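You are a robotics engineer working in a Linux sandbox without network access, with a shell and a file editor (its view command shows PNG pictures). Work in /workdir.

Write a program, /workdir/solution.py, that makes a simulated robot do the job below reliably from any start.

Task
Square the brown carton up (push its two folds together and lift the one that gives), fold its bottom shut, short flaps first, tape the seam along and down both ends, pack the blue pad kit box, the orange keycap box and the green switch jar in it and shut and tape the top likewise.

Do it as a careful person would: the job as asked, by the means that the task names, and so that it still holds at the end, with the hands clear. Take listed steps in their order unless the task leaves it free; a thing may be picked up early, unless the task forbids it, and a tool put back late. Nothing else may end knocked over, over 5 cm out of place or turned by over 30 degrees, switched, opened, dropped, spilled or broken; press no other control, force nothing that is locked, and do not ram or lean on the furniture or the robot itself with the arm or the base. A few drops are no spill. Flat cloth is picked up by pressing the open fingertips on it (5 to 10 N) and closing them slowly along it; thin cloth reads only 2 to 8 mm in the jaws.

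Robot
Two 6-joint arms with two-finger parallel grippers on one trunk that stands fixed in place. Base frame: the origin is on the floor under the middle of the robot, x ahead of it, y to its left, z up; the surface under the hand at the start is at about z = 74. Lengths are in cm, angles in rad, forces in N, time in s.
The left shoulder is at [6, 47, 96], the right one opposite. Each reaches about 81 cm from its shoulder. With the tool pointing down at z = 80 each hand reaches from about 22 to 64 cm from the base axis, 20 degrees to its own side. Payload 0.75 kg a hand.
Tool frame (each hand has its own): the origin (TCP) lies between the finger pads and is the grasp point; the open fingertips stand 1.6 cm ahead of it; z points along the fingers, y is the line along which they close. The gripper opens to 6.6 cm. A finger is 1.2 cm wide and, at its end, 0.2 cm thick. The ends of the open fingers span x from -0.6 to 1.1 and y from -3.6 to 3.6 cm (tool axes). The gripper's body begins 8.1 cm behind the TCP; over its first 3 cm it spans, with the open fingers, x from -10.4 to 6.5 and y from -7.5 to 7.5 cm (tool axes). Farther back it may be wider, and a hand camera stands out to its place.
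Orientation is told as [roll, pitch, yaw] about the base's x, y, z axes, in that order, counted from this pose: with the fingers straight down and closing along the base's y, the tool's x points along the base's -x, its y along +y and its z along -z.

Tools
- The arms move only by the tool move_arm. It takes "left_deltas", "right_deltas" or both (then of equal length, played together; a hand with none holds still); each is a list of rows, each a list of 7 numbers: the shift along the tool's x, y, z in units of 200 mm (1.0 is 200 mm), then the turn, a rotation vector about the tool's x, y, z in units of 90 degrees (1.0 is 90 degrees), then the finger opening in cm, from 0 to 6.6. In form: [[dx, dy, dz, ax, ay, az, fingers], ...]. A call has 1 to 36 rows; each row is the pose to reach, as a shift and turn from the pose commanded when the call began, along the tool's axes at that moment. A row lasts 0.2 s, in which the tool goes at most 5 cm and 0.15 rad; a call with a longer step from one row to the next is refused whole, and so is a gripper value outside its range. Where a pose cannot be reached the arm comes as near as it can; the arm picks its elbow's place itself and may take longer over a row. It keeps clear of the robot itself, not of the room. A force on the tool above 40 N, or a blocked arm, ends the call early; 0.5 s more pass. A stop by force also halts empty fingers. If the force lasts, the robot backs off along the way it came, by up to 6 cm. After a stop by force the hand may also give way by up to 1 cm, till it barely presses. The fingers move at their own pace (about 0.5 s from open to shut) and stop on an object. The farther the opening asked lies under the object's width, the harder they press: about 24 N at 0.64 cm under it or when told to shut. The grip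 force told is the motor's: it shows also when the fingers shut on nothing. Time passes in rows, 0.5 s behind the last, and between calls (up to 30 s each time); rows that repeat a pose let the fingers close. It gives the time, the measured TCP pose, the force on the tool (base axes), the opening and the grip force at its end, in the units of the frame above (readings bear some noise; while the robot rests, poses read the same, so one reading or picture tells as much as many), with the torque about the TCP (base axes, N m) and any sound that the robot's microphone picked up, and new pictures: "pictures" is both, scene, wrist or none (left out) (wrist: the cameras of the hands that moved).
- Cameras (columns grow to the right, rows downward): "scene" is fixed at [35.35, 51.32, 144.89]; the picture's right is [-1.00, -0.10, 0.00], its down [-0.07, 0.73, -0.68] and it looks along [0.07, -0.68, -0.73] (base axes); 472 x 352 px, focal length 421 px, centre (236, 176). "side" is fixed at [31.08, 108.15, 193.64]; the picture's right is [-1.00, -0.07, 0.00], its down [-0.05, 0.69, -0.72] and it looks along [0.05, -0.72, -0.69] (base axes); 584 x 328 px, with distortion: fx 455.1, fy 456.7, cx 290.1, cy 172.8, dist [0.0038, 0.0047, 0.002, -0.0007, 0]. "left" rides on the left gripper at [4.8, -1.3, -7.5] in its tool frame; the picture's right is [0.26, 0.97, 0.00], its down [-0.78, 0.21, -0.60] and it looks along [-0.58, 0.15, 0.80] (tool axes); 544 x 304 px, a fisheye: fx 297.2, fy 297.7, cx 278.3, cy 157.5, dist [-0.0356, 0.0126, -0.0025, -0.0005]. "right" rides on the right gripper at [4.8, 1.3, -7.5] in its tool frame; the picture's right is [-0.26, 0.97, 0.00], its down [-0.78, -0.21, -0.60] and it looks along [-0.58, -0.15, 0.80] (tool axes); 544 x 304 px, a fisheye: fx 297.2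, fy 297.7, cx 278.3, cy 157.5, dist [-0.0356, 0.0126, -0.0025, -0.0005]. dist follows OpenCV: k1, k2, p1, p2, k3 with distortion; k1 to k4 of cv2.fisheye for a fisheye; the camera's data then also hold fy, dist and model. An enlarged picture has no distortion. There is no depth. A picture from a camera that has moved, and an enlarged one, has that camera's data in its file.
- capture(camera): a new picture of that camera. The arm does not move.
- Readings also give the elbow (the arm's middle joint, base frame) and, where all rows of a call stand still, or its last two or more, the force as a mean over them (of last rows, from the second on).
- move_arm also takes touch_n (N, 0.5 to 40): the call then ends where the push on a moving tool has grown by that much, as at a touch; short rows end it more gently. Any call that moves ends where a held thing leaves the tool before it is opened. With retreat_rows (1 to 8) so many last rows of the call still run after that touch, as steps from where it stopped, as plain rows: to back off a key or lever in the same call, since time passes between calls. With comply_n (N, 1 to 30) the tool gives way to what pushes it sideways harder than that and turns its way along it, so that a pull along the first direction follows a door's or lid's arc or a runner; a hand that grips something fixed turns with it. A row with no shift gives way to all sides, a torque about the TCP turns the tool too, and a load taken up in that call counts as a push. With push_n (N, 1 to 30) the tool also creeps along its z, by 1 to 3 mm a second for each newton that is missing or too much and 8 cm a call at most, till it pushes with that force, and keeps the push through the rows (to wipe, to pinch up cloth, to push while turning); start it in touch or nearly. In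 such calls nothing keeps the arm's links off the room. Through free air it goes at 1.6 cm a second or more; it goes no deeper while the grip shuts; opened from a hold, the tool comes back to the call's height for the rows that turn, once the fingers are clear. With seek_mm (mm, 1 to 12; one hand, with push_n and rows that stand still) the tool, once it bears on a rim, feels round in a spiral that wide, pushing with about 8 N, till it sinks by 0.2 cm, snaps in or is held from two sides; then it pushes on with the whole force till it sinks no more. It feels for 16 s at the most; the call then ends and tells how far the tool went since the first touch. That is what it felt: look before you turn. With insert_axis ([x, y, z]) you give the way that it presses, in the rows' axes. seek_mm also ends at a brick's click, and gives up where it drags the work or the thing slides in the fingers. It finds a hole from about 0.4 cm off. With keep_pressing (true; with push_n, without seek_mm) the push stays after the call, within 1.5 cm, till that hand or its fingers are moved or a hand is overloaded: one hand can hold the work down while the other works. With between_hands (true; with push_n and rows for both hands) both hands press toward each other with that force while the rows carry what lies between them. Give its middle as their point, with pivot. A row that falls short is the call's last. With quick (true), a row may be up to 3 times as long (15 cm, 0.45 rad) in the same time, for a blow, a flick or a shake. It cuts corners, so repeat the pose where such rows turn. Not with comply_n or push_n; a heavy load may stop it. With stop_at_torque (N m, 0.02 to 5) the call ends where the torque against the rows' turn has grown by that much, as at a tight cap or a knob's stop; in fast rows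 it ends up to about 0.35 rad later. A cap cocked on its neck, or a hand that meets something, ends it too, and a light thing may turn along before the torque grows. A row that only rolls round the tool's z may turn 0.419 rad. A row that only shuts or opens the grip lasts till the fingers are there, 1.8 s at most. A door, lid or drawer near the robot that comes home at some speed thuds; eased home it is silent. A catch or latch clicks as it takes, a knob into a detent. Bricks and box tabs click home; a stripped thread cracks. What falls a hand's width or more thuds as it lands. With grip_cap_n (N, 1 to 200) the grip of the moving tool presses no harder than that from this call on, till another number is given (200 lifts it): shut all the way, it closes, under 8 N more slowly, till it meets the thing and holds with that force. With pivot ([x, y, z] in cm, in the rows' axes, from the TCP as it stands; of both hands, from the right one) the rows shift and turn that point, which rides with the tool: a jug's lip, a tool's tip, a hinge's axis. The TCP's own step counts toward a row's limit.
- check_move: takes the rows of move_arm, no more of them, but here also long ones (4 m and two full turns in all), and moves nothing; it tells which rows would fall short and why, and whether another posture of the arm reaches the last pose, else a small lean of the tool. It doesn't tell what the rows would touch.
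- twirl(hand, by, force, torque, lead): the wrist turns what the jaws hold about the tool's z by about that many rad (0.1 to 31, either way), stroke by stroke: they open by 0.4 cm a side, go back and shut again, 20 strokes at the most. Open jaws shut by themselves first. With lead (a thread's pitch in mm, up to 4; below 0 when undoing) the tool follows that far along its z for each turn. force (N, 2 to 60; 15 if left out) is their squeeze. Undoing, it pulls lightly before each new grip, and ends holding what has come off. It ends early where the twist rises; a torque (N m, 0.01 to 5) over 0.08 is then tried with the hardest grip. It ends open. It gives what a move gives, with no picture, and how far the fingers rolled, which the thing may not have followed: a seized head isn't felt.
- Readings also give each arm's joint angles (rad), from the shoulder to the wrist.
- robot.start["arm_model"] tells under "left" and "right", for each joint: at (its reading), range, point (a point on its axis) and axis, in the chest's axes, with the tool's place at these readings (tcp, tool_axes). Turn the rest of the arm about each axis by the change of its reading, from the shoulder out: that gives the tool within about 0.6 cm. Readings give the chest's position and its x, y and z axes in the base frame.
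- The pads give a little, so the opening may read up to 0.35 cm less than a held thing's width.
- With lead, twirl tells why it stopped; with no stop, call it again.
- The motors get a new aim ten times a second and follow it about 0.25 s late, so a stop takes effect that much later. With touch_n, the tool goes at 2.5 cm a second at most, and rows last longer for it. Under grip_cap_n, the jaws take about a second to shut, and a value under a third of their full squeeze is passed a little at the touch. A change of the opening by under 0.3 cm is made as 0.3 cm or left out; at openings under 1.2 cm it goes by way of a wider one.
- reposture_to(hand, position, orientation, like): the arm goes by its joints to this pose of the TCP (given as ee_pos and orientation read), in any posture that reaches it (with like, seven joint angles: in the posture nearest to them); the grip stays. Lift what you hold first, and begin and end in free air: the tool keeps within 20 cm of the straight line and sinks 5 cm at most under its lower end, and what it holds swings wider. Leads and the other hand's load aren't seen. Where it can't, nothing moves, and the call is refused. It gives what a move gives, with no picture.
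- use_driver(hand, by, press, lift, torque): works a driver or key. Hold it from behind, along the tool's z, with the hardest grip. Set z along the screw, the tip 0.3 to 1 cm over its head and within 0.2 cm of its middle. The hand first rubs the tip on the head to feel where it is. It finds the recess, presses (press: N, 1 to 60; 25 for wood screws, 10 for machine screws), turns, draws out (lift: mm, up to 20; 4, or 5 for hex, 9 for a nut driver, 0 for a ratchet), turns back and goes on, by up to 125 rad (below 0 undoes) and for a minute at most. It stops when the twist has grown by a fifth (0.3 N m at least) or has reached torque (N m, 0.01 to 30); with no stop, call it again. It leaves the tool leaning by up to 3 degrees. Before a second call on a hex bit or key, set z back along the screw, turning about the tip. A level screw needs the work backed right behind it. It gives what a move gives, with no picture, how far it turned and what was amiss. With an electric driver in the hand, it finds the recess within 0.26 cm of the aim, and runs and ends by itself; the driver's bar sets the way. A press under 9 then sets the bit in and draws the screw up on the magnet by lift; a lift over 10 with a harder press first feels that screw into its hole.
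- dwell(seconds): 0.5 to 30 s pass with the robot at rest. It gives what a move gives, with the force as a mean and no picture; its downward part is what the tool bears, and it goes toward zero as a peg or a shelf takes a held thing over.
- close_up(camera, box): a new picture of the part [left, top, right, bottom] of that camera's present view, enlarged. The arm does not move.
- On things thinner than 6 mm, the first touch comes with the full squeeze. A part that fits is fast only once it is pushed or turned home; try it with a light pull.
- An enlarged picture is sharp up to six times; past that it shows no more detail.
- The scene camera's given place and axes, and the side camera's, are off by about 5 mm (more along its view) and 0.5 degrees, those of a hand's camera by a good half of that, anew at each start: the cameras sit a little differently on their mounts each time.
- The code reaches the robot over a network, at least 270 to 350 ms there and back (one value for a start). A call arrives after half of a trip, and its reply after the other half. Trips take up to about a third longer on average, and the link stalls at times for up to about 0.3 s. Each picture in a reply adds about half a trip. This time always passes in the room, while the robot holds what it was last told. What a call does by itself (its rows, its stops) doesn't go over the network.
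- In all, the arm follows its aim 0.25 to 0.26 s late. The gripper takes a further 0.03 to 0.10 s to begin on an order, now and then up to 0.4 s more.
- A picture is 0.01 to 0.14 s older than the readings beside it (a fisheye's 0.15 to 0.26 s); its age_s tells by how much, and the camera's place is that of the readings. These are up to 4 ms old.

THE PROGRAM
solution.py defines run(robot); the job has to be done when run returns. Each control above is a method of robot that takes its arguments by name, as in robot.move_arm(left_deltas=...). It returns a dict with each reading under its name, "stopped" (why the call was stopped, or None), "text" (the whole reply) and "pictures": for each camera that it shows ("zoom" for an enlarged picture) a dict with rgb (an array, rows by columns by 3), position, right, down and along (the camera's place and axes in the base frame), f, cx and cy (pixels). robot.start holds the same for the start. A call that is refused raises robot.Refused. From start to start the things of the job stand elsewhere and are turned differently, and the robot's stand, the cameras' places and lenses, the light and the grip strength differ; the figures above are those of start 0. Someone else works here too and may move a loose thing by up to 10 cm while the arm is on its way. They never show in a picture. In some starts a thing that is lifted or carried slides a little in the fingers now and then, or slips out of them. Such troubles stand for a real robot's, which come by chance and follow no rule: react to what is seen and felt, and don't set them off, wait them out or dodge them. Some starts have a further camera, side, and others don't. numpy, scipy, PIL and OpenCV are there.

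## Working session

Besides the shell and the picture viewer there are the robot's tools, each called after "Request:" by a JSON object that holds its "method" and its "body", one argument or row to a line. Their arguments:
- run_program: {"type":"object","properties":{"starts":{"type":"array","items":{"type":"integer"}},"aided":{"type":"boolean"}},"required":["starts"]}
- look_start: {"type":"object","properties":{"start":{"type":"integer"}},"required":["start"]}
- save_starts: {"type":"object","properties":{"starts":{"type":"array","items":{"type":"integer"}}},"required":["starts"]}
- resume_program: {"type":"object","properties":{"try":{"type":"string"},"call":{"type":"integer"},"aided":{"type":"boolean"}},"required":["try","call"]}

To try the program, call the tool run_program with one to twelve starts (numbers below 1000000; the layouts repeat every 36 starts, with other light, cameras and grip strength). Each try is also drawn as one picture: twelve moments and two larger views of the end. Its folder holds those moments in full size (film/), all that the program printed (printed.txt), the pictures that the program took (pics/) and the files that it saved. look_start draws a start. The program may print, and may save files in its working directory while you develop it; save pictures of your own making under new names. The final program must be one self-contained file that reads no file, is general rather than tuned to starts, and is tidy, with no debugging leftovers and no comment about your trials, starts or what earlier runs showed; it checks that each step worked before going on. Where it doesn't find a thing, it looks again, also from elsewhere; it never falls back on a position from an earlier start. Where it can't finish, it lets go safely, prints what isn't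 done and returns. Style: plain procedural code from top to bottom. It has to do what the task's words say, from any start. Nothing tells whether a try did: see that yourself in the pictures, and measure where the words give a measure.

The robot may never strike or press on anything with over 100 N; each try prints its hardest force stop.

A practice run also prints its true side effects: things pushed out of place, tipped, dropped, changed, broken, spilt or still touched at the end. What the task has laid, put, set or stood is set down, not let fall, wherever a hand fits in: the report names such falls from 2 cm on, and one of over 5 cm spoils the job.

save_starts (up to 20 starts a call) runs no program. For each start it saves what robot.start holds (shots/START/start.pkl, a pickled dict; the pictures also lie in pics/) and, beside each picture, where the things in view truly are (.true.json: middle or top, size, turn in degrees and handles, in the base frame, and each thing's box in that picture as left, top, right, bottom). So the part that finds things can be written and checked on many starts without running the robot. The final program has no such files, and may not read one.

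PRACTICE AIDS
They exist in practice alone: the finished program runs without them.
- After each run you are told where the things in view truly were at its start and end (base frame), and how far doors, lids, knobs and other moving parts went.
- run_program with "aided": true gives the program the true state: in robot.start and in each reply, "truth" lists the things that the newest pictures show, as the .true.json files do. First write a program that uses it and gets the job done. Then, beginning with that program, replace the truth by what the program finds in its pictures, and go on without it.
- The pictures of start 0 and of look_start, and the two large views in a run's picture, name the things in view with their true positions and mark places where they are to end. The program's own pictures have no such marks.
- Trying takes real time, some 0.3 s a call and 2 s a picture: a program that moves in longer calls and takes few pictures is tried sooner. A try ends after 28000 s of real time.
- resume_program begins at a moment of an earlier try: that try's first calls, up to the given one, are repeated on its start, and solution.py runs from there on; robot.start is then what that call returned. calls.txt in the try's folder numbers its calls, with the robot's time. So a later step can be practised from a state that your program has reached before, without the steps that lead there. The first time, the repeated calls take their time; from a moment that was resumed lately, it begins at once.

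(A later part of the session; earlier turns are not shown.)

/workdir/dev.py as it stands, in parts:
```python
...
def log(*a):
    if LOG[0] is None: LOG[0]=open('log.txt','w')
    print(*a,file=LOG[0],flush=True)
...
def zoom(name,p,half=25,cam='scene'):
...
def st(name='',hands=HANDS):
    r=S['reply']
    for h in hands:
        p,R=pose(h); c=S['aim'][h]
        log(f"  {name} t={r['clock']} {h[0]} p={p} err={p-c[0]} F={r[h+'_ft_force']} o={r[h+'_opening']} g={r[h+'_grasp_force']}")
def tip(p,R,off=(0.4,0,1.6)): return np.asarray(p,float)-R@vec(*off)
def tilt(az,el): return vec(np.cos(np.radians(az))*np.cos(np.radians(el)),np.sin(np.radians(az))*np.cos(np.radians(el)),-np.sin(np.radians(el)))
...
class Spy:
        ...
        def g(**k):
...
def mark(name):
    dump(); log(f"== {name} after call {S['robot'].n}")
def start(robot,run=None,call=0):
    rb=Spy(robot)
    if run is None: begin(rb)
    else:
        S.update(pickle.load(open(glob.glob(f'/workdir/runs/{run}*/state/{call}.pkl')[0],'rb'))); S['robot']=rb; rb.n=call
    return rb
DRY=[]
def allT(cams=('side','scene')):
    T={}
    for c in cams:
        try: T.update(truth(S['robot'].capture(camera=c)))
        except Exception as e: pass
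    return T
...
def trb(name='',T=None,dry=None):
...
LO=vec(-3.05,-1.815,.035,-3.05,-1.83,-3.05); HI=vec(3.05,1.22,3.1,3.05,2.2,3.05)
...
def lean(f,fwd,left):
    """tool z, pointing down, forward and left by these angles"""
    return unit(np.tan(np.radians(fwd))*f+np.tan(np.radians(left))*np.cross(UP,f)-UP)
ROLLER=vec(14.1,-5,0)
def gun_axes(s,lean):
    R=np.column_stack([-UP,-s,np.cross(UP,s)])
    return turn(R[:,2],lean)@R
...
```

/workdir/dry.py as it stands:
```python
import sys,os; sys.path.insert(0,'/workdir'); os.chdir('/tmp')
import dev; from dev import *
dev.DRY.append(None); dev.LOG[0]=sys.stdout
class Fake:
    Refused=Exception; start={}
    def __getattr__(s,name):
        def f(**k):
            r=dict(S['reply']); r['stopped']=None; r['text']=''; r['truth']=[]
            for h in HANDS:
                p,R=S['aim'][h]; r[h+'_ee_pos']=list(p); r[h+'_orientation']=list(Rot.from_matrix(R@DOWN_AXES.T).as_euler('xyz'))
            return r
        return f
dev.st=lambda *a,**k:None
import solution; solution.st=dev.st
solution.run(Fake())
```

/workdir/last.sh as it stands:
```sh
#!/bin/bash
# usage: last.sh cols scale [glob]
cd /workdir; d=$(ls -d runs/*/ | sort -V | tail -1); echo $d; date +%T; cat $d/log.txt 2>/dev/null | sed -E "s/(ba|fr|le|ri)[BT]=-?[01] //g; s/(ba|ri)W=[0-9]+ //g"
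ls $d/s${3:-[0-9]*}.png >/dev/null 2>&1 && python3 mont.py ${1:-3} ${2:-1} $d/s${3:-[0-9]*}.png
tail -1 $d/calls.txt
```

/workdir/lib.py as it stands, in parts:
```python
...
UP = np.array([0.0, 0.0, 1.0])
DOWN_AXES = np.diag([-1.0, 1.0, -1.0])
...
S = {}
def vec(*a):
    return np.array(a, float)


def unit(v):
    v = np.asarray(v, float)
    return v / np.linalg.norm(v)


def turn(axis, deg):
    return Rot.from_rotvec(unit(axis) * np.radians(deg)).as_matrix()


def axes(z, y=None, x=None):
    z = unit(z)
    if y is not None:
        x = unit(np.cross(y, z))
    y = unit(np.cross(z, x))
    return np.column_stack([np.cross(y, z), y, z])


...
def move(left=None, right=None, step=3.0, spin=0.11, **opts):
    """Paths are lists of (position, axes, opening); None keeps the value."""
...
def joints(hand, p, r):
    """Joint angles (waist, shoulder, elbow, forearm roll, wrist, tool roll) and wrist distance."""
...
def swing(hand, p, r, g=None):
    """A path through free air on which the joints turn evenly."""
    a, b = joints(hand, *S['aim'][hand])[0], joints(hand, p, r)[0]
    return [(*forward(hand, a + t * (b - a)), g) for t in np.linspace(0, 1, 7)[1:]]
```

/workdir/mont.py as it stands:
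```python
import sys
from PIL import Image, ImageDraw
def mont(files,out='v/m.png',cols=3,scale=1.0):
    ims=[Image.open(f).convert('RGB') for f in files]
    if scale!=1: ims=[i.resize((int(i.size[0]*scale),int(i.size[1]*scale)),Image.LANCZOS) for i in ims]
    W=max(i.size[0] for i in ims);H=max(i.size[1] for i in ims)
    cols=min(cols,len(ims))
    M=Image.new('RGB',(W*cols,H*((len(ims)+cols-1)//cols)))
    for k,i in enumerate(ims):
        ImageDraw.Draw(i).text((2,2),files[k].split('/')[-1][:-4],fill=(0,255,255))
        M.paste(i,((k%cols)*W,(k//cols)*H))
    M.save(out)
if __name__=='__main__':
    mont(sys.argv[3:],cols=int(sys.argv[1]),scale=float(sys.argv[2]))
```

View /workdir/v/m.png

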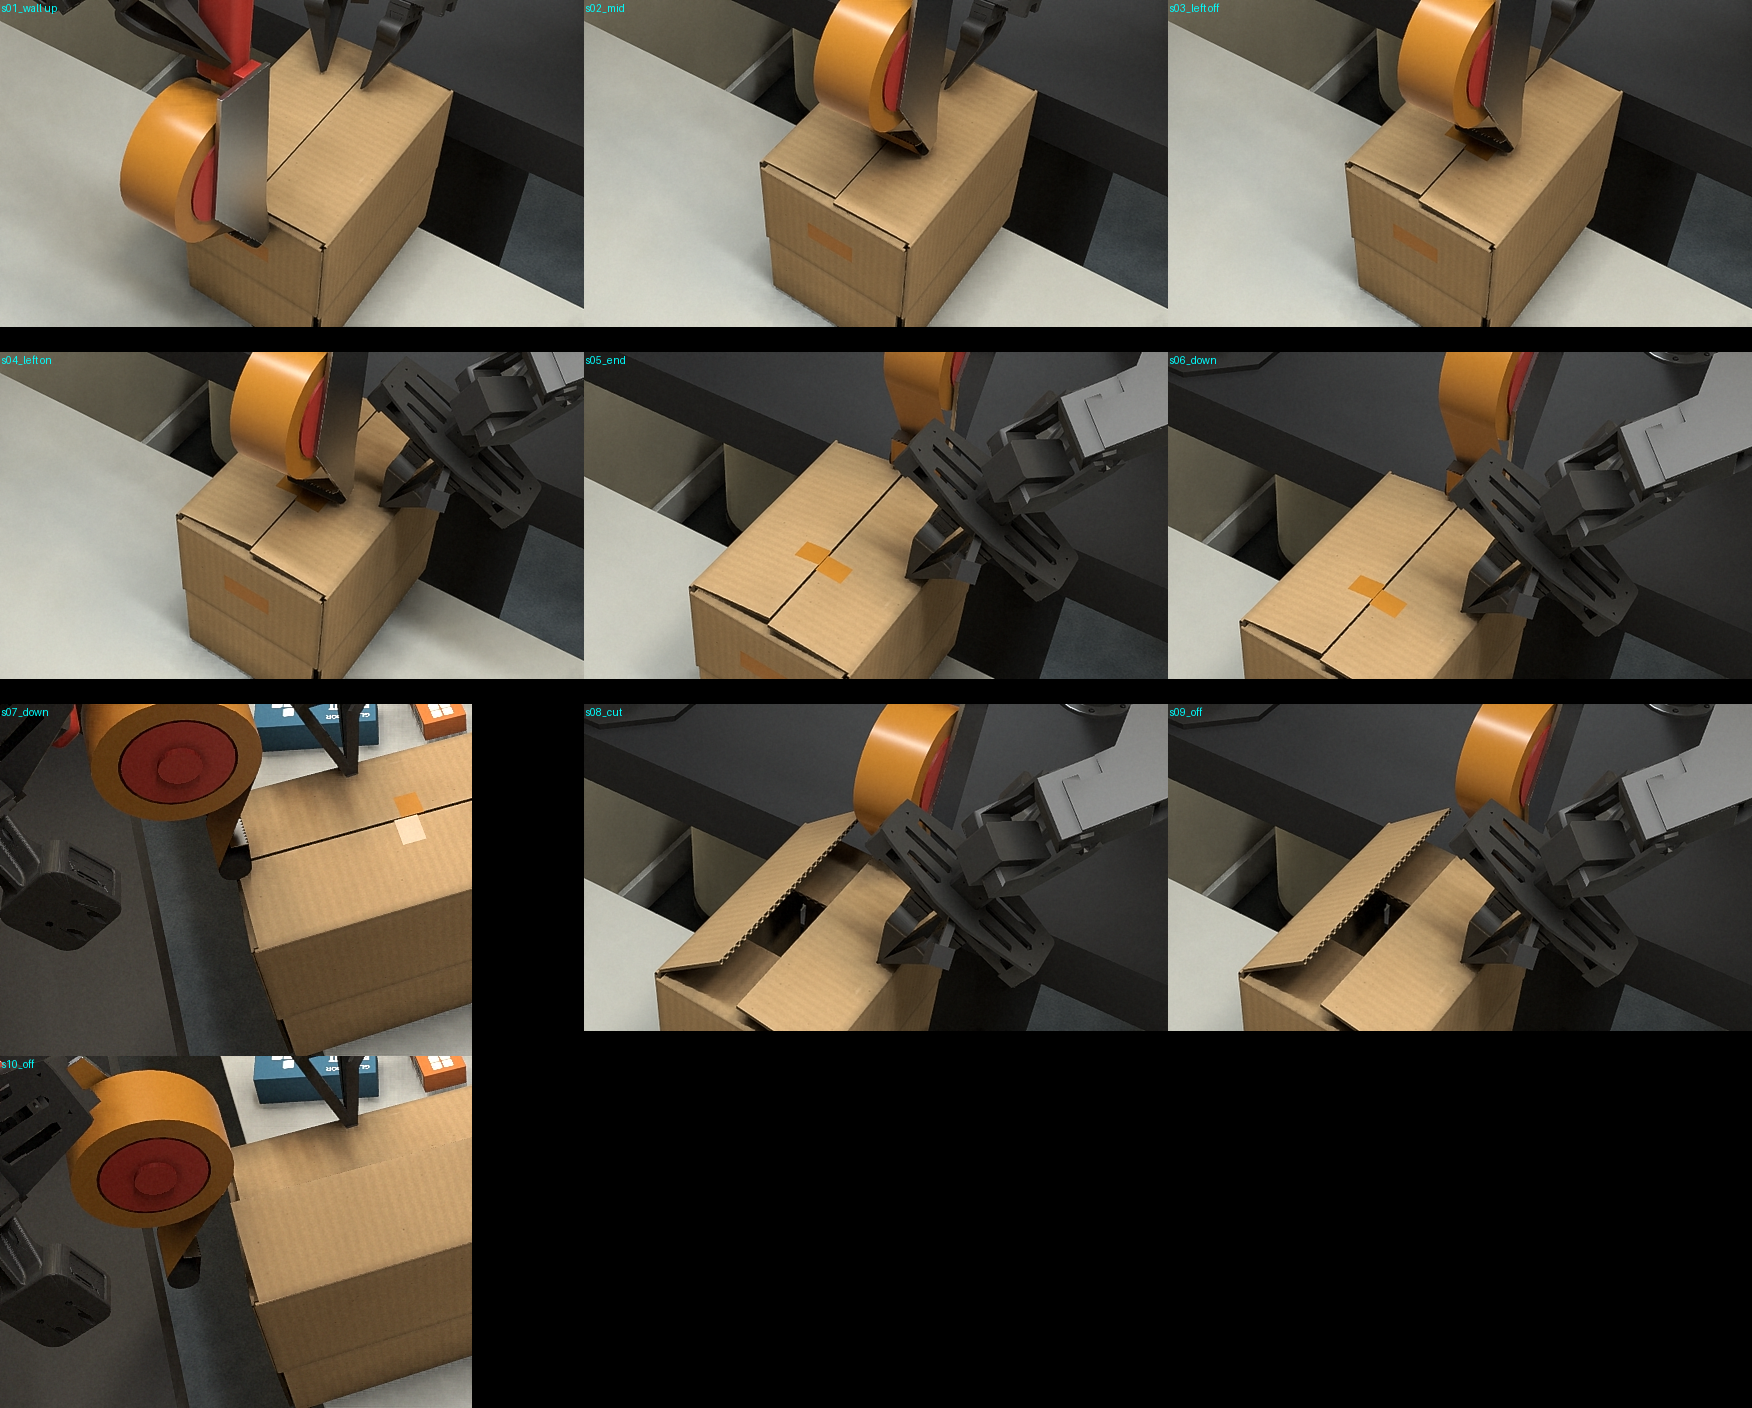

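```bash
cd /workdir
cat > search.py <<'EOF'
from dev import *
import itertools
def margin(h,p,R):
    q,d=joints(h,p,R)
    w=p-20*R[:,2]
    return min((59.5-d)/10,*(q-LO),*(HI-q),q[4]-0.15), d, q
Rg=axes(tilt(0,54),y=(0,1,0)); pg=vec(-5.5,-1.75,0)
def poses(cx,cy,az,top,l0=5,l1=50):
    f=turn(UP,az)@vec(1,0,0); l=np.cross(UP,f); c=vec(cx,cy,top)
    P=lambda a,h:c+a*f+h*UP
    out={}
    def hand(a,h,le):
        R=gun_axes(-f,le); return P(a,h)+R@(pg-ROLLER), R@Rg
    out['gun']=[('right',*hand(*x)) for x in ((15,-4.5,l0),(12.6,1,l0+5),(0,1,15),(-10,1,l1-15),(-12.6,0,l1),(-12.6,-5,l1),(-16,-5,l1))]
    RL=axes(lean(f,20,0),x=f); R2=axes(lean(f,0,-30),x=f)
    out['hold']=[('left',tip(P(-5,0),RL),RL),('left',tip(P(-5,9),RL),RL),('left',tip(P(3,0)+6*l,R2),R2)]
    def H(side,inw,half,al,r,g,le,x):
        z=np.sin(np.radians(le))*inw-np.cos(np.radians(le))*UP
        a=np.radians(al)
        q=c-0.4*UP+(r*np.sin(a)-half-0.35*np.cos(a))*inw+(r*np.cos(a)+0.35*np.sin(a))*UP
        R=axes(z,x=x)
        return ('left' if side>0 else 'right',q-R@vec(0.4,0,1.6)+inw*g/2,R)
    out['long']=[H(s,-s*l,7.5,*x,-f) for s in (1,-1) for x in ((-8,11,4,30),(-12,6.5,4,30),(25,6.3,4,35),(92,4.7,0,42))]
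    out['short']=[H(s,s*f,11,*x,-l) for s in (1,-1) for x in ((-8,10,4,20),(-12,6.5,4,20),(55,6,4,20),(150,4.3,0,10))]
    return out
if __name__=='__main__':
  for az in (0,-10,-20,-30,-40,-50):
    for keys in (('gun','hold','long'),('gun','hold','long','short')):
        best=[]
        for cx,cy in itertools.product(range(32,42,2),range(-16,4,2)):
            m={}
            for top in (92.15,84.9):
                o=poses(cx,cy,az,top)
                for k in keys: m[k]=min(m.get(k,9),min(margin(*x)[0] for x in o[k]))
            best.append((min(m.values()),cx,cy,{k:round(v,2) for k,v in m.items()}))
        best.sort(key=lambda x:-x[0])
        print(az,len(keys),[(round(b[0],2),)+b[1:3] for b in best[:5]],{k:float(v) for k,v in best[0][3].items()})
EOF
python3 search.py | sed 's/np.float64//g'
```

```text
0 3 [((0.12), 32, 0), ((0.12), 32, -2), ((0.11), 32, 2), ((0.1), 32, -4), ((0.01), 34, 2)] {'gun': 0.12, 'hold': 0.28, 'long': 0.36}
0 4 [((-0.43), 32, -10), ((-0.51), 32, -8), ((-0.53), 34, -10), ((-0.61), 32, -12), ((-0.63), 32, -6)] {'gun': 0.04, 'hold': -0.43, 'long': 0.37, 'short': -0.39}
-10 3 [((0.21), 34, -4), ((0.2), 32, -4), ((0.18), 36, -4), ((0.16), 32, -2), ((0.16), 34, -2)] {'gun': 0.23, 'hold': 0.21, 'long': 0.26}
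-10 4 [((-0.23), 32, -10), ((-0.31), 32, -8), ((-0.34), 34, -10), ((-0.41), 32, -12), ((-0.42), 32, -6)] {'gun': 0.26, 'hold': -0.23, 'long': 0.3, 'short': -0.19}
-20 3 [((0.13), 36, -6), ((0.11), 34, -6), ((0.11), 32, -8), ((0.09), 38, -6), ((0.08), 38, -4)] {'gun': 0.16, 'hold': 0.13, 'long': 0.14}
-20 4 [((-0.06), 32, -10), ((-0.08), 32, -8), ((-0.12), 34, -10), ((-0.19), 32, -6), ((-0.22), 34, -8)] {'gun': 0.13, 'hold': -0.06, 'long': 0.14, 'short': 0.03}
-30 3 [((-0.05), 32, -8), ((-0.05), 34, -8), ((-0.06), 36, -4), ((-0.06), 36, 0), ((-0.06), 34, -6)] {'gun': 0.06, 'hold': 0.06, 'long': -0.05}
-30 4 [((-0.05), 32, -8), ((-0.05), 34, -8), ((-0.06), 32, -10), ((-0.08), 32, -6), ((-0.08), 34, -6)] {'gun': 0.06, 'hold': 0.06, 'long': -0.05, 'short': 0.17}
-40 3 [((-0.05), 32, -4), ((-0.08), 34, -4), ((-0.08), 34, -2), ((-0.08), 32, -6), ((-0.09), 32, -2)] {'gun': -0.02, 'hold': -0.05, 'long': -0.0}
-40 4 [((-0.05), 32, -4), ((-0.08), 34, -4), ((-0.08), 34, -2), ((-0.08), 32, -6), ((-0.09), 32, -2)] {'gun': -0.02, 'hold': -0.05, 'long': -0.0, 'short': 0.22}
-50 3 [((-0.36), 32, -6), ((-0.43), 34, -4), ((-0.46), 32, -4), ((-0.49), 34, -6), ((-0.5), 32, -8)] {'gun': -0.27, 'hold': -0.23, 'long': -0.36}
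-50 4 [((-0.36), 32, -6), ((-0.43), 34, -4), ((-0.46), 32, -4), ((-0.49), 34, -6), ((-0.5), 32, -8)] {'gun': -0.27, 'hold': -0.23, 'long': -0.36, 'short': 0.59}
```

```bash
cd /workdir && python3 - <<'EOF'
from search import *
for az,cx,cy in ((-15,36,-5),(-35,34,-6)):
  for top in (92.15,84.9):
    o=poses(cx,cy,az,top)
    print(az,cx,cy,top)
    for k,v in o.items():
        print('  ',k,' | '.join(f"{x[0][0]} d{margin(*x)[1]:.0f} w{margin(*x)[2][4]:.2f} r{margin(*x)[2][5]:.1f}" for x in v))
EOF
```

```text
-15 36 -5 92.15
   gun r d52 w0.87 r2.0 | r d52 w0.86 r2.1 | r d45 w0.57 r2.4 | r d41 w0.65 r-2.7 | r d41 w0.91 r-2.4 | r d39 w0.88 r-2.2 | r d40 w0.95 r-2.2
   hold l d54 w1.22 r-2.1 | l d58 w1.51 r-2.2 | l d54 w1.14 r-2.8
   long l d55 w1.37 r0.5 | l d54 w1.24 r0.4 | l d54 w1.17 r0.4 | l d51 w0.97 r0.2 | r d43 w0.98 r0.9 | r d41 w0.84 r0.8 | r d42 w0.74 r0.8 | r d38 w0.48 r0.4
   short l d55 w1.45 r2.6 | l d53 w1.34 r2.7 | l d56 w1.33 r2.6 | l d53 w1.23 r2.6 | r d66 w2.16 r-0.5 | r d65 w2.11 r-0.5 | r d60 w2.00 r-0.4 | r d59 w1.66 r-0.6
-15 36 -5 84.9
   gun r d49 w0.73 r1.7 | r d48 w0.68 r1.9 | r d41 w0.35 r2.2 | r d37 w0.55 r-2.3 | r d38 w0.88 r-2.1 | r d37 w0.88 r-1.9 | r d38 w0.94 r-1.9
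   hold l d53 w1.04 r-2.0 | l d55 w1.27 r-2.1 | l d52 w0.98 r-2.9
   long l d52 w1.16 r0.4 | l d51 w1.05 r0.3 | l d52 w1.00 r0.3 | l d50 w0.85 r-0.0 | r d40 w0.76 r0.8 | r d38 w0.62 r0.7 | r d40 w0.54 r0.6 | r d36 w0.36 r-0.1
   short l d52 w1.23 r2.7 | l d51 w1.13 r2.7 | l d54 w1.12 r2.6 | l d52 w1.05 r2.6 | r d64 w2.06 r-0.5 | r d63 w2.00 r-0.5 | r d58 w1.70 r-0.5 | r d58 w1.46 r-0.6
-35 34 -6 92.15
   gun r d43 w0.52 r2.3 | r d45 w0.58 r2.6 | r d44 w0.63 r-2.8 | r d49 w1.07 r-2.4 | r d52 w1.27 r-2.5 | r d50 w1.23 r-2.3 | r d53 w1.29 r-2.4
   hold l d52 w1.05 r-2.5 | l d55 w1.33 r-2.5 | l d59 w1.49 r-3.0
   long l d60 w1.75 r0.3 | l d58 w1.56 r0.2 | l d58 w1.50 r0.2 | l d56 w1.31 r0.0 | r d40 w0.87 r1.6 | r d38 w0.72 r1.6 | r d39 w0.60 r1.6 | r d35 w0.21 r1.6
   short l d51 w1.26 r2.3 | l d50 w1.15 r2.3 | l d53 w1.16 r2.2 | l d51 w1.12 r2.2 | r d59 w1.90 r-0.2 | r d58 w1.76 r-0.3 | r d55 w1.58 r-0.2 | r d53 w1.36 r-0.3
-35 34 -6 84.9
   gun r d40 w0.35 r1.9 | r d41 w0.36 r2.5 | r d40 w0.43 r-2.6 | r d46 w0.97 r-2.2 | r d50 w1.21 r-2.3 | r d49 w1.17 r-2.1 | r d51 w1.23 r-2.2
   hold l d50 w0.86 r-2.4 | l d52 w1.10 r-2.5 | l d57 w1.31 r-3.1
   long l d57 w1.48 r0.1 | l d56 w1.36 r0.1 | l d56 w1.31 r0.1 | l d55 w1.19 r-0.1 | r d36 w0.63 r1.6 | r d34 w0.47 r1.6 | r d36 w0.36 r1.6 | r d33 w0.03 r-1.7
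   short l d48 w1.04 r2.3 | l d47 w0.94 r2.3 | l d51 w0.96 r2.2 | l d49 w0.93 r2.2 | r d56 w1.64 r-0.3 | r d55 w1.54 r-0.4 | r d53 w1.38 r-0.3 | r d52 w1.19 r-0.3
```

```bash
cd /workdir
cat > solution.py <<'EOF'
import sys; sys.path.insert(0,'/workdir')
from dev import *
def run(robot):
    robot=start(robot,'033',367)
    c=vec(36.7,-2.6,86.6); f=vec(1,0,0); l=np.cross(UP,f); top=92.15
    P=lambda a,h: vec(c[0],c[1],top+h)+a*f
    RL=turn(f,4)@axes(lean(f,20,0),x=f)
    Rg=axes(tilt(0,54),y=(0,1,0)); pg=vec(-5.5,-1.75,0)
    def hand(a,h,le):
        R=gun_axes(-f,le); return P(a,h)+R@(pg-ROLLER), R@Rg
    def look(n,pic=True,a=5):
        st(n,['right']); log('   tq',S['reply']['right_torque'])
        if DRY: return
        T=allT(); trb(n,T); g=T.get('red tape gun')
        if g:
            gc,h=vec(*g['centre']),vec(*g['handles'][0]); d=h-gc
            le=np.degrees(np.arctan2(-d[0],d[2]))-10.6; R=gun_axes(-f,le)
            log('   lean',round(le,1),'roller',gc+R@ROLLER-P(0,0)-vec(0,1.5*d[1],0),g['tilt'])
        if pic: zoom(str(n),P(a,0),14,'side')
    move(left=(tip(P(-6,-1.6),RL),RL,4),right=hand(14.5,-5,5),step=1)
    for a in (11,10,9):
        move(right=hand(a,-5,5),step=0.5); look(f'wall {a}',a==9)
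    move(right=hand(9,-3,5),step=0.3); look('up1',0)
    move(right=hand(9,-1,5),step=0.3); look('up2')
    move(right=hand(10,0.5,5),step=0.3); look('edge1',0)
    move(right=hand(10,1.0,8),step=0.3); look('edge2')
    move(right=[hand(9,0.3,10),hand(7,0,10)],step=0.4); look('top',0)
    move(right=hand(0,0,10),step=0.7); look('mid')
    mark('mid')
    move(left=(tip(P(-6,3),RL),RL),step=1); look('left off',0)
    R2=axes(lean(f,0,-30),x=f)
    move(left=[(tip(P(-6,3)+8*l,R2),R2,0),(tip(P(2,2)+6*l,R2),R2),(tip(P(2,-0.8)+6*l,R2),R2)],step=1.5)
    move(right=hand(-11,0,10),step=0.7); look('end',a=-2)
    mark('end')
    move(right=hand(-11,4,10),step=0.7); look('lift',a=-2)
    move(right=hand(-11,9,10),left=(tip(P(2,8)+9*l,R2),R2),step=1.5); robot.dwell(seconds=10); look('off',a=0)
EOF
python3 dry.py | grep -E "LIMIT|Error|Trace"
```

```text
(no output)
```

Request:
{"method": "resume_program", "body": {
  "try": "033_start6",
  "call": 367,
  "aided": true
}}

```text
start 6: the program ran to its end; ended at 553 s after 50 calls; force stops 0; side effects: tape gun is still touched; picture: runs/036_start6/film.png
truly, at the start (base frame, cm): brown carton middle [47.3, -4.0, 74.2], turned -90.0 degrees; blue pad kit box middle [37.4, 24.0, 75.9], turned 142.0 degrees; brown carton inside top [42.8, -4.0, 81.8], turned -90.0 degrees; orange keycap box middle [49.8, 21.0, 75.3], turned -90.0 degrees; green switch jar middle [60.3, 19.0, 76.2], turned -90.0 degrees; brown carton front bottom flap middle [38.4, -4.0, 74.2], turned to 0.0 degrees (shut 90.0, open 0.0); brown carton left bottom flap middle [38.8, -0.5, 74.8], turned to 0.0 degrees (shut 90.0, open 0.0); brown carton back bottom flap middle [38.4, -19.0, 75.1], turned to 0.0 degrees (shut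 90.0, open 0.0); brown carton left wall middle [47.3, -0.5, 74.8], turned to 2.0 degrees (shut 90.0, open 0.0); brown carton right bottom flap middle [38.8, -22.5, 74.4], turned to -0.0 degrees (shut 90.0, open 0.0); brown carton back wall middle [47.3, -19.0, 75.1], turned to 178.0 degrees (shut 90.0, open 0.0); brown carton right wall middle [47.3, -22.5, 74.4], turned to 2.0 degrees (shut 90.0, open 0.0); brown carton left top flap middle [55.8, -0.5, 74.8], turned to 0.0 degrees (shut 90.0, open 0.0); brown carton front top flap middle [56.2, -4.0, 74.2], turned to 0.0 degrees (shut 90.0, open 0.0); brown carton back top flap middle [56.2, -19.0, 75.1], turned to 0.0 degrees (shut 90.0, open 0.0); green plug middle [48.4, 48.5, 74.5], turned -90.0 degrees
truly, at the end (base frame, cm): brown carton middle [36.3, -9.6, 86.6], turned 2.0 degrees; blue pad kit box middle [37.8, 27.7, 75.9], turned 165.0 degrees; brown carton inside top [36.1, -1.9, 91.1], turned 2.0 degrees; orange keycap box middle [50.8, 28.2, 75.3], turned -91.0 degrees; green switch jar middle [60.3, 19.0, 76.2], turned -90.0 degrees; red tape gun middle [27.6, -1.9, 117.1], turned 8.0 degrees; brown carton back bottom flap middle [36.6, 2.0, 91.7], turned to 89.7 degrees (shut 90.0, open 0.0); brown carton right bottom flap middle [43.7, -1.5, 91.3], turned to 89.8 degrees (shut 90.0, open 0.0); brown carton back wall middle [36.5, 5.8, 86.6], turned to 92.5 degrees (shut 90.0, open 0.0); brown carton front bottom flap middle [36.2, -5.8, 91.7], turned to 90.1 degrees (shut 90.0, open 0.0); brown carton left bottom flap middle [29.0, -2.3, 91.3], turned to 89.8 degrees (shut 90.0, open 0.0); brown carton right wall middle [47.5, -1.6, 86.6], turned to 87.5 degrees (shut 90.0, open 0.0); brown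 carton left wall middle [25.2, -2.2, 86.6], turned to 87.5 degrees (shut 90.0, open 0.0); brown carton back top flap middle [36.5, 5.7, 77.8], turned to 1.0 degrees (shut 90.0, open 0.0); brown carton right top flap middle [47.5, -1.6, 78.2], turned to -0.0 degrees (shut 90.0, open 0.0); brown carton left top flap middle [25.3, -2.2, 78.2], turned to 1.2 degrees (shut 90.0, open 0.0)
truly, parts that move: brown carton front bottom flap turns from 90 (shut) to 0 (open) degrees: 0 at the start, 0 to 90.1 on the way, 90.1 at the end; brown carton left bottom flap turns from 90 (shut) to 0 (open) degrees: 0 at the start, 0 to 89.8 on the way, 89.8 at the end; brown carton back bottom flap turns from 90 (shut) to 0 (open) degrees: 0 at the start, 0 to 89.7 on the way, 89.7 at the end; brown carton left wall turns from 90 (shut) to 0 (open) degrees: 2 at the start, 2 to 87.6 on the way, 87.5 at the end; brown carton right bottom flap turns from 90 (shut) to 0 (open) degrees: -0 at the start, -0 to 89.8 on the way, 89.8 at the end; brown carton back wall turns from 90 (shut) to 0 (open) degrees: 178 at the start, 92.4 to 178 on the way, 92.5 at the end; brown carton right wall turns from 90 (shut) to 0 (open) degrees: 2 at the start, 2 to 87.6 on the way, 87.5 at the end; brown carton left top flap turns from 90 (shut) to 0 (open) degrees: 0 at the start, 0 to 1.2 on the way, 1.2 at the end
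```

```bash
cd /workdir && ./last.sh 3 1 | cut -c1-130
```

```text
runs/036_start6/
19:55:20
  wall 11 t=495.3 r p=[ 50.56  -3.41 105.94] err=[ 1.33 -0.81 -1.02] F=[19.0, 8.8, -2.1] o=2.17 g=28.4
   tq [-0.15, -0.51, -0.06]
wall 11: c=[36.38 -2.22 86.6 ] u=[ 1.   -0.01  0.  ] w=[-0. -0. -1.] baB=88 frB=87 leB=90 leW=87 riB=90 
   lean 5.9 roller [12.48 -0.5  -5.39] 90
  TEXT 372 heard: rip
  wall 10 t=497.5 r p=[ 49.99  -3.68 106.03] err=[ 1.76 -1.08 -0.93] F=[19.2, 8.8, -2.7] o=2.17 g=28.8
   tq [-0.12, -0.65, -0.04]
wall 10: c=[36.38 -2.22 86.6 ] u=[ 1.   -0.01  0.  ] w=[-0. -0. -1.] baB=88 frB=87 leB=90 leW=87 riB=90 
   lean 7.8 roller [12.57 -0.8  -5.4 ] 91
  wall 9 t=499.7 r p=[ 49.21  -3.81 106.18] err=[ 1.98 -1.21 -0.78] F=[18.7, 9.2, -2.5] o=2.2 g=29.1
   tq [-0.14, -0.8, 0.02]
wall 9: c=[36.2  -2.22 86.7 ] u=[1. 0. 0.] w=[-0. -0. -1.] baB=88 frB=87 frT=2 leB=90 leW=87 riB=90 
   lean 9.2 roller [12.21 -0.75 -5.27] 91
  TEXT 380 heard: rip
  up1 t=503.7 r p=[ 48.94  -3.61 108.16] err=[ 1.71 -1.01 -0.8 ] F=[5.4, -0.1, -10.2] o=2.2 g=28.7
   tq [0.13, -0.8, -0.07]
up1: c=[36.05 -2.12 86.7 ] u=[1.   0.02 0.  ] w=[-0. -0. -1.] baB=88 frB=88 frT=2 leB=90 leW=87 riB=90 
   lean 9.7 roller [12.16 -0.55 -3.29] 92
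  TEXT 383 heard: rip
  up2 t=507.0 r p=[ 48.77  -3.57 110.37] err=[ 1.54 -0.97 -0.59] F=[-2.6, -5.5, -10.0] o=2.24 g=28.9
   tq [0.11, -0.75, -0.1]
up2: c=[36.05 -2.12 86.7 ] u=[1.   0.02 0.01] w=[ 0.01 -0.   -1.  ] baB=88 frB=88 frT=2 leB=90 leW=87 riB=90 
   lean 10.3 roller [12.1  -0.3  -0.92] 92
  edge1 t=510.7 r p=[ 48.68  -3.08 112.64] err=[ 0.45 -0.48  0.18] F=[-13.1, -8.5, -10.0] o=2.17 g=29.3
   tq [0.13, 0.05, -0.02]
edge1: c=[36.15 -2.12 86.6 ] u=[1.   0.02 0.  ] w=[-0. -0. -1.] baB=88 frB=88 frT=2 leB=90 leW=88 riB=90 
   lean 5.9 roller [10.58  0.45  1.21] 92
  edge2 t=513.3 r p=[ 47.45  -2.46 112.55] err=[ 0.26  0.14 -0.46] F=[14.8, 9.1, 2.2] o=2.17 g=28.7
   tq [-0.07, 0.32, 0.05]
edge2: c=[36.15 -2.12 86.6 ] u=[1.   0.02 0.  ] w=[-0. -0. -1.] baB=90 frB=90 frT=2 leB=90 leW=88 riB=90 
   lean 8.4 roller [10.21  1.05  1.07] 92
  TEXT 394 heard: rip
  top t=517.9 r p=[ 43.73  -2.58 112.51] err=[0.23 0.02 0.49] F=[9.9, 6.7, 3.9] o=2.17 g=28.7
   tq [-0.16, 0.13, 0.01]
top: c=[36.15 -2.12 86.6 ] u=[1.   0.02 0.  ] w=[-0. -0. -1.] baB=90 frB=90 frT=2 leB=90 leW=88 riB=90 
   lean 11.1 roller [7.41 0.95 1.05] 92
  TEXT 397 heard: rip
  mid t=521.6 r p=[ 36.57  -2.29 112.48] err=[0.07 0.31 0.46] F=[9.7, 7.6, 1.1] o=2.17 g=28.7
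   tq [0.0, 0.14, 0.13]
mid: c=[36.15 -2.12 86.6 ] u=[1.   0.02 0.  ] w=[-0. -0. -1.] baB=90 frB=90 frT=2 leB=90 leW=88 riB=90 
   lean 11.1 roller [0.21 1.25 1.05] 92
== mid after call 400
  left off t=524.9 r p=[ 36.47  -2.28 112.49] err=[-0.03  0.32  0.47] F=[8.0, 6.1, 0.7] o=2.17 g=29.0
   tq [0.03, 0.11, 0.05]
left off: c=[36.15 -2.02 86.6 ] u=[1.   0.02 0.  ] w=[-0. -0. -1.] baB=90 baT=2 frB=90 leB=90 leW=88 riB=90 
   lean 11.6 roller [0.35 1.25 1.03] 92
  TEXT 404 heard: snap, rip
  TEXT 405 heard: snap
  end t=533.6 r p=[ 25.37  -2.11 112.44] err=[-0.13  0.49  0.42] F=[5.8, 8.0, -1.1] o=2.17 g=28.8
   tq [-0.03, 0.21, 0.14]
end: c=[36.15 -2.22 86.6 ] u=[1.   0.02 0.  ] w=[-0. -0. -1.] baB=90 frB=90 frT=2 leB=90 leW=88 riB=90 
   lean 11.1 roller [-10.99   1.2    1.05] 91
== end after call 408
  lift t=537.1 r p=[ 25.14  -2.2  115.98] err=[-0.36  0.4  -0.04] F=[1.2, 0.1, -8.2] o=2.17 g=28.9
   tq [0.09, 0.05, -0.02]
lift: c=[36.15 -2.22 86.6 ] u=[1.   0.02 0.  ] w=[-0. -0. -1.] baB=90 frB=90 frT=2 leB=90 leW=88 riB=90 
   lean 10.9 roller [-11.25   1.1    4.56] 91
  off t=540.9 r p=[ 25.01  -2.39 121.43] err=[-0.49  0.21  0.41] F=[-3.9, -8.2, -10.8] o=2.17 g=28.8
   tq [0.12, 0.06, 0.02]
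off: c=[36.07 -1.92 86.6 ] u=[1.   0.03 0.  ] w=[-0. -0. -1.] baB=90 frB=90 leB=90 leW=88 riB=90 
   lean 11.1 roller [-11.29   1.    10.15] 92
417 553.0 s close_up
```

View /workdir/v/m.png

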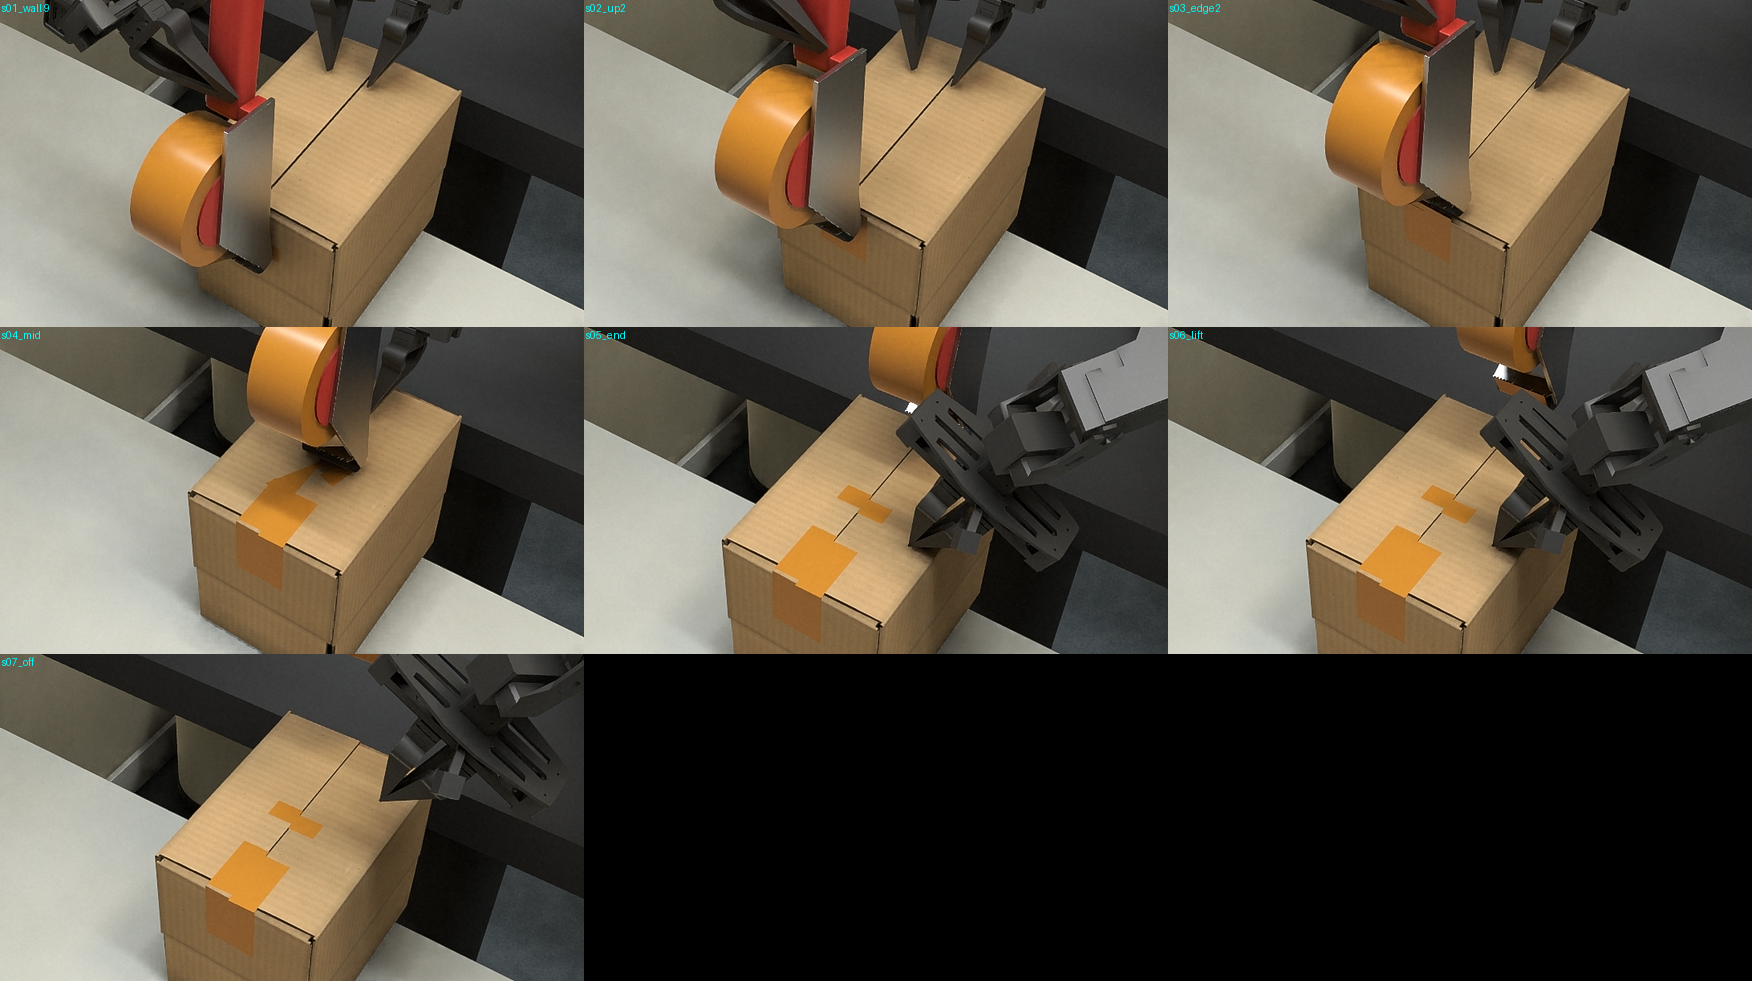

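```bash
cd /workdir
cat > solution.py <<'EOF'
import sys; sys.path.insert(0,'/workdir')
from dev import *
def run(robot):
    robot=start(robot,'036',417)
    c=vec(36.3,-1.9,86.6); f=unit((1,0.03,0)); l=np.cross(UP,f); top=92.15
    P=lambda a,h: vec(c[0],c[1],top+h)+a*f
    pg=vec(-5.5,-1.75,0)
    def hand(a,h,le,el=54,y=0):
        Rg=axes(tilt(0,el),y=(0,1,0))
        R=gun_axes(-f,le); return P(a,h)+y*l+R@(pg-ROLLER), R@Rg
    def look(n,pic=True,a=0):
        st(n,['right']); log('   tq',S['reply']['right_torque'])
        if DRY: return
        T=allT(); trb(n,T); g=T.get('red tape gun')
        if g:
            gc,h=vec(*g['centre']),vec(*g['handles'][0]); d=h-gc
            le=np.degrees(np.arctan2(-d[0],d[2]))-10.6; R=gun_axes(-f,le)
            log('   lean',round(le,1),'roller',gc+R@ROLLER-P(0,0)-vec(0,1.5*d[1],0),g['tilt'],'dy',round(d[1],2))
        if pic: zoom(str(n),P(a,0),12,'side')
    move(left=swing('left',vec(33,22,106),DOWN_AXES,0))
    for name,a0,a1,h,el,y in (('hard',6,1,-0.8,54,0),('flat',0,-4,0,52,0),('flat hard',-4,-7,-0.8,52,0),('tilt',-7,-10,-0.8,57,0)):
        move(right=hand(a0,4,10,el,y)); look(name+' above',0)
        move(right=hand(a0,h,10,el,y),step=0.7); look(name+' on',0)
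        move(right=hand(a1,h,10,el,y),step=0.5); look(name+' end',0)
        move(right=[hand(a1,4,10,el,y),hand(a1-3,7,10,el,y)],step=1); zoom(name,P(0,0),12,'side')
EOF
python3 dry.py | grep -E "LIMIT|Error|Trace"
```

```text
(no output)
```

Request:
{"method": "resume_program", "body": {
  "try": "036_start6",
  "call": 417,
  "aided": true
}}

```text
start 6: the program ran to its end; ended at 609 s after 46 calls; force stops 0; side effects: tape gun is still touched; picture: runs/037_start6/film.png
truly, at the start (base frame, cm): brown carton middle [47.3, -4.0, 74.2], turned -90.0 degrees; blue pad kit box middle [37.4, 24.0, 75.9], turned 142.0 degrees; brown carton inside top [42.8, -4.0, 81.8], turned -90.0 degrees; orange keycap box middle [49.8, 21.0, 75.3], turned -90.0 degrees; green switch jar middle [60.3, 19.0, 76.2], turned -90.0 degrees; brown carton front bottom flap middle [38.4, -4.0, 74.2], turned to 0.0 degrees (shut 90.0, open 0.0); brown carton left bottom flap middle [38.8, -0.5, 74.8], turned to 0.0 degrees (shut 90.0, open 0.0); brown carton back bottom flap middle [38.4, -19.0, 75.1], turned to 0.0 degrees (shut 90.0, open 0.0); brown carton left wall middle [47.3, -0.5, 74.8], turned to 2.0 degrees (shut 90.0, open 0.0); brown carton right bottom flap middle [38.8, -22.5, 74.4], turned to -0.0 degrees (shut 90.0, open 0.0); brown carton back wall middle [47.3, -19.0, 75.1], turned to 178.0 degrees (shut 90.0, open 0.0); brown carton right wall middle [47.3, -22.5, 74.4], turned to 2.0 degrees (shut 90.0, open 0.0); brown carton left top flap middle [55.8, -0.5, 74.8], turned to 0.0 degrees (shut 90.0, open 0.0); brown carton front top flap middle [56.2, -4.0, 74.2], turned to 0.0 degrees (shut 90.0, open 0.0); brown carton back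 top flap middle [56.2, -19.0, 75.1], turned to 0.0 degrees (shut 90.0, open 0.0); green plug middle [48.4, 48.5, 74.5], turned -90.0 degrees
truly, at the end (base frame, cm): brown carton middle [36.6, -9.6, 86.6], turned 2.0 degrees; blue pad kit box middle [37.8, 27.7, 75.9], turned 165.0 degrees; brown carton inside top [36.3, -1.9, 91.1], turned 2.0 degrees; orange keycap box middle [50.8, 28.2, 75.3], turned -91.0 degrees; green switch jar middle [60.3, 19.0, 76.2], turned -90.0 degrees; red tape gun middle [25.4, -1.3, 114.6], turned 21.0 degrees; brown carton back bottom flap middle [36.8, 2.0, 91.7], turned to 89.8 degrees (shut 90.0, open 0.0); brown carton back wall middle [36.7, 5.8, 86.6], turned to 92.5 degrees (shut 90.0, open 0.0); brown carton left bottom flap middle [29.3, -2.3, 91.3], turned to 89.8 degrees (shut 90.0, open 0.0); brown carton right bottom flap middle [44.0, -1.5, 91.3], turned to 89.8 degrees (shut 90.0, open 0.0); brown carton front bottom flap middle [36.5, -5.8, 91.7], turned to 90.1 degrees (shut 90.0, open 0.0); brown carton left wall middle [25.5, -2.2, 86.6], turned to 87.5 degrees (shut 90.0, open 0.0); brown carton back top flap middle [36.7, 5.7, 77.8], turned to 1.1 degrees (shut 90.0, open 0.0); brown carton right wall middle [47.8, -1.6, 86.6], turned to 87.5 degrees (shut 90.0, open 0.0); brown carton left top flap middle [25.6, -2.2, 78.2], turned to 1.1 degrees (shut 90.0, open 0.0); brown carton right top flap middle [47.8, -1.6, 78.2], turned to -0.0 degrees (shut 90.0, open 0.0)
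truly, parts that move: brown carton front bottom flap turns from 90 (shut) to 0 (open) degrees: 0 at the start, 0 to 90.1 on the way, 90.1 at the end; brown carton left bottom flap turns from 90 (shut) to 0 (open) degrees: 0 at the start, 0 to 89.8 on the way, 89.8 at the end; brown carton back bottom flap turns from 90 (shut) to 0 (open) degrees: 0 at the start, 0 to 89.8 on the way, 89.8 at the end; brown carton left wall turns from 90 (shut) to 0 (open) degrees: 2 at the start, 2 to 87.6 on the way, 87.5 at the end; brown carton right bottom flap turns from 90 (shut) to 0 (open) degrees: -0 at the start, -0 to 89.8 on the way, 89.8 at the end; brown carton back wall turns from 90 (shut) to 0 (open) degrees: 178 at the start, 92.4 to 178 on the way, 92.5 at the end; brown carton right wall turns from 90 (shut) to 0 (open) degrees: 2 at the start, 2 to 87.6 on the way, 87.5 at the end; brown carton left top flap turns from 90 (shut) to 0 (open) degrees: 0 at the start, 0 to 1.2 on the way, 1.1 at the end
```

```bash
cd /workdir && ./last.sh 2 1 | cut -c1-130 | grep -v "w=\["
```

```text
runs/037_start6/
20:00:29
  hard above t=562.0 r p=[ 42.28  -1.89 116.11] err=[ 0.19 -0.16  0.09] F=[-9.5, -7.5, -10.5] o=2.17 g=28.8
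   tq [-0.03, 0.06, -0.15]
   lean 10.3 roller [6.1  0.88 4.68] 91 dy -0.3
  TEXT 422 heard: rip
  hard on t=565.2 r p=[ 42.36  -1.7  112.49] err=[0.27 0.03 1.27] F=[7.0, 6.4, 6.7] o=2.17 g=29.4
   tq [-0.32, 0.24, 0.0]
   lean 10.5 roller [6.26 1.23 1.07] 92 dy -0.4
  TEXT 425 heard: rip, rip
  hard end t=568.9 r p=[ 37.27  -1.79 112.49] err=[0.17 0.09 1.27] F=[8.9, 5.2, 3.9] o=2.17 g=28.7
   tq [0.0, 0.0, 0.08]
   lean 11.1 roller [1.41 1.38 1.05] 92 dy -0.5
  flat above t=575.0 r p=[ 36.35  -1.85 116.49] err=[0.25 0.06 0.47] F=[0.0, -0.1, -0.6] o=2.17 g=28.6
   tq [-0.18, 0.21, 0.01]
   lean 9.7 roller [-0.04  0.07  5.01] 89 dy 0.1
  flat on t=577.9 r p=[ 36.43  -1.78 112.51] err=[0.33 0.13 0.49] F=[8.4, 9.0, 1.8] o=2.17 g=29.3
   tq [-0.16, 0.25, 0.01]
   lean 10.5 roller [0.36 0.18 1.07] 89 dy 0.1
  flat end t=581.2 r p=[ 32.15  -1.71 112.48] err=[0.05 0.32 0.46] F=[6.9, 7.0, 1.0] o=2.17 g=28.8
   tq [0.0, 0.16, 0.14]
   lean 10.5 roller [-3.94  0.28  1.07] 89 dy 0.1
  TEXT 440 heard: snap
  flat hard above t=586.8 r p=[ 32.13  -2.12 116.38] err=[ 0.03 -0.09  0.36] F=[-0.9, 0.4, 0.4] o=2.17 g=28.6
   tq [-0.17, 0.21, 0.04]
   lean 9.7 roller [-4.24 -0.13  4.81] 89 dy 0.1
  TEXT 445 heard: rip
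  flat hard on t=590.0 r p=[ 32.37  -1.83 112.48] err=[0.27 0.2  1.26] F=[4.4, 5.3, 6.9] o=2.17 g=28.6
   tq [-0.3, 0.15, 0.03]
   lean 10.5 roller [-3.74  0.33  1.07] 90 dy 0.0
  TEXT 448 heard: rip
  flat hard end t=592.9 r p=[ 29.15  -1.79 112.46] err=[0.05 0.33 1.24] F=[6.6, 6.1, 3.7] o=2.17 g=28.6
   tq [-0.09, 0.08, 0.11]
   lean 11.1 roller [-6.79  0.58  1.05] 90 dy -0.1
  tilt above t=598.7 r p=[ 28.88  -1.85 116.4 ] err=[-0.22  0.27  0.38] F=[-0.2, 1.3, -0.6] o=2.17 g=29.0
   tq [-0.19, 0.18, 0.02]
   lean 10.5 roller [-7.24  1.78  4.97] 94 dy -0.7
  tilt on t=601.8 r p=[ 28.94  -1.77 112.48] err=[-0.16  0.35  1.26] F=[1.9, 2.8, 6.3] o=2.17 g=29.4
   tq [-0.28, 0.27, 0.04]
   lean 10.3 roller [-7.2   2.18  1.08] 95 dy -0.9
  tilt end t=604.8 r p=[ 25.89  -1.83 112.37] err=[-0.21  0.38  1.15] F=[5.2, 6.0, 1.5] o=2.17 g=28.5
   tq [-0.11, 0.17, 0.13]
   lean 10.5 roller [-10.24   2.18   0.97] 95 dy -0.9
  TEXT 462 heard: snap
463 608.8 s close_up
```

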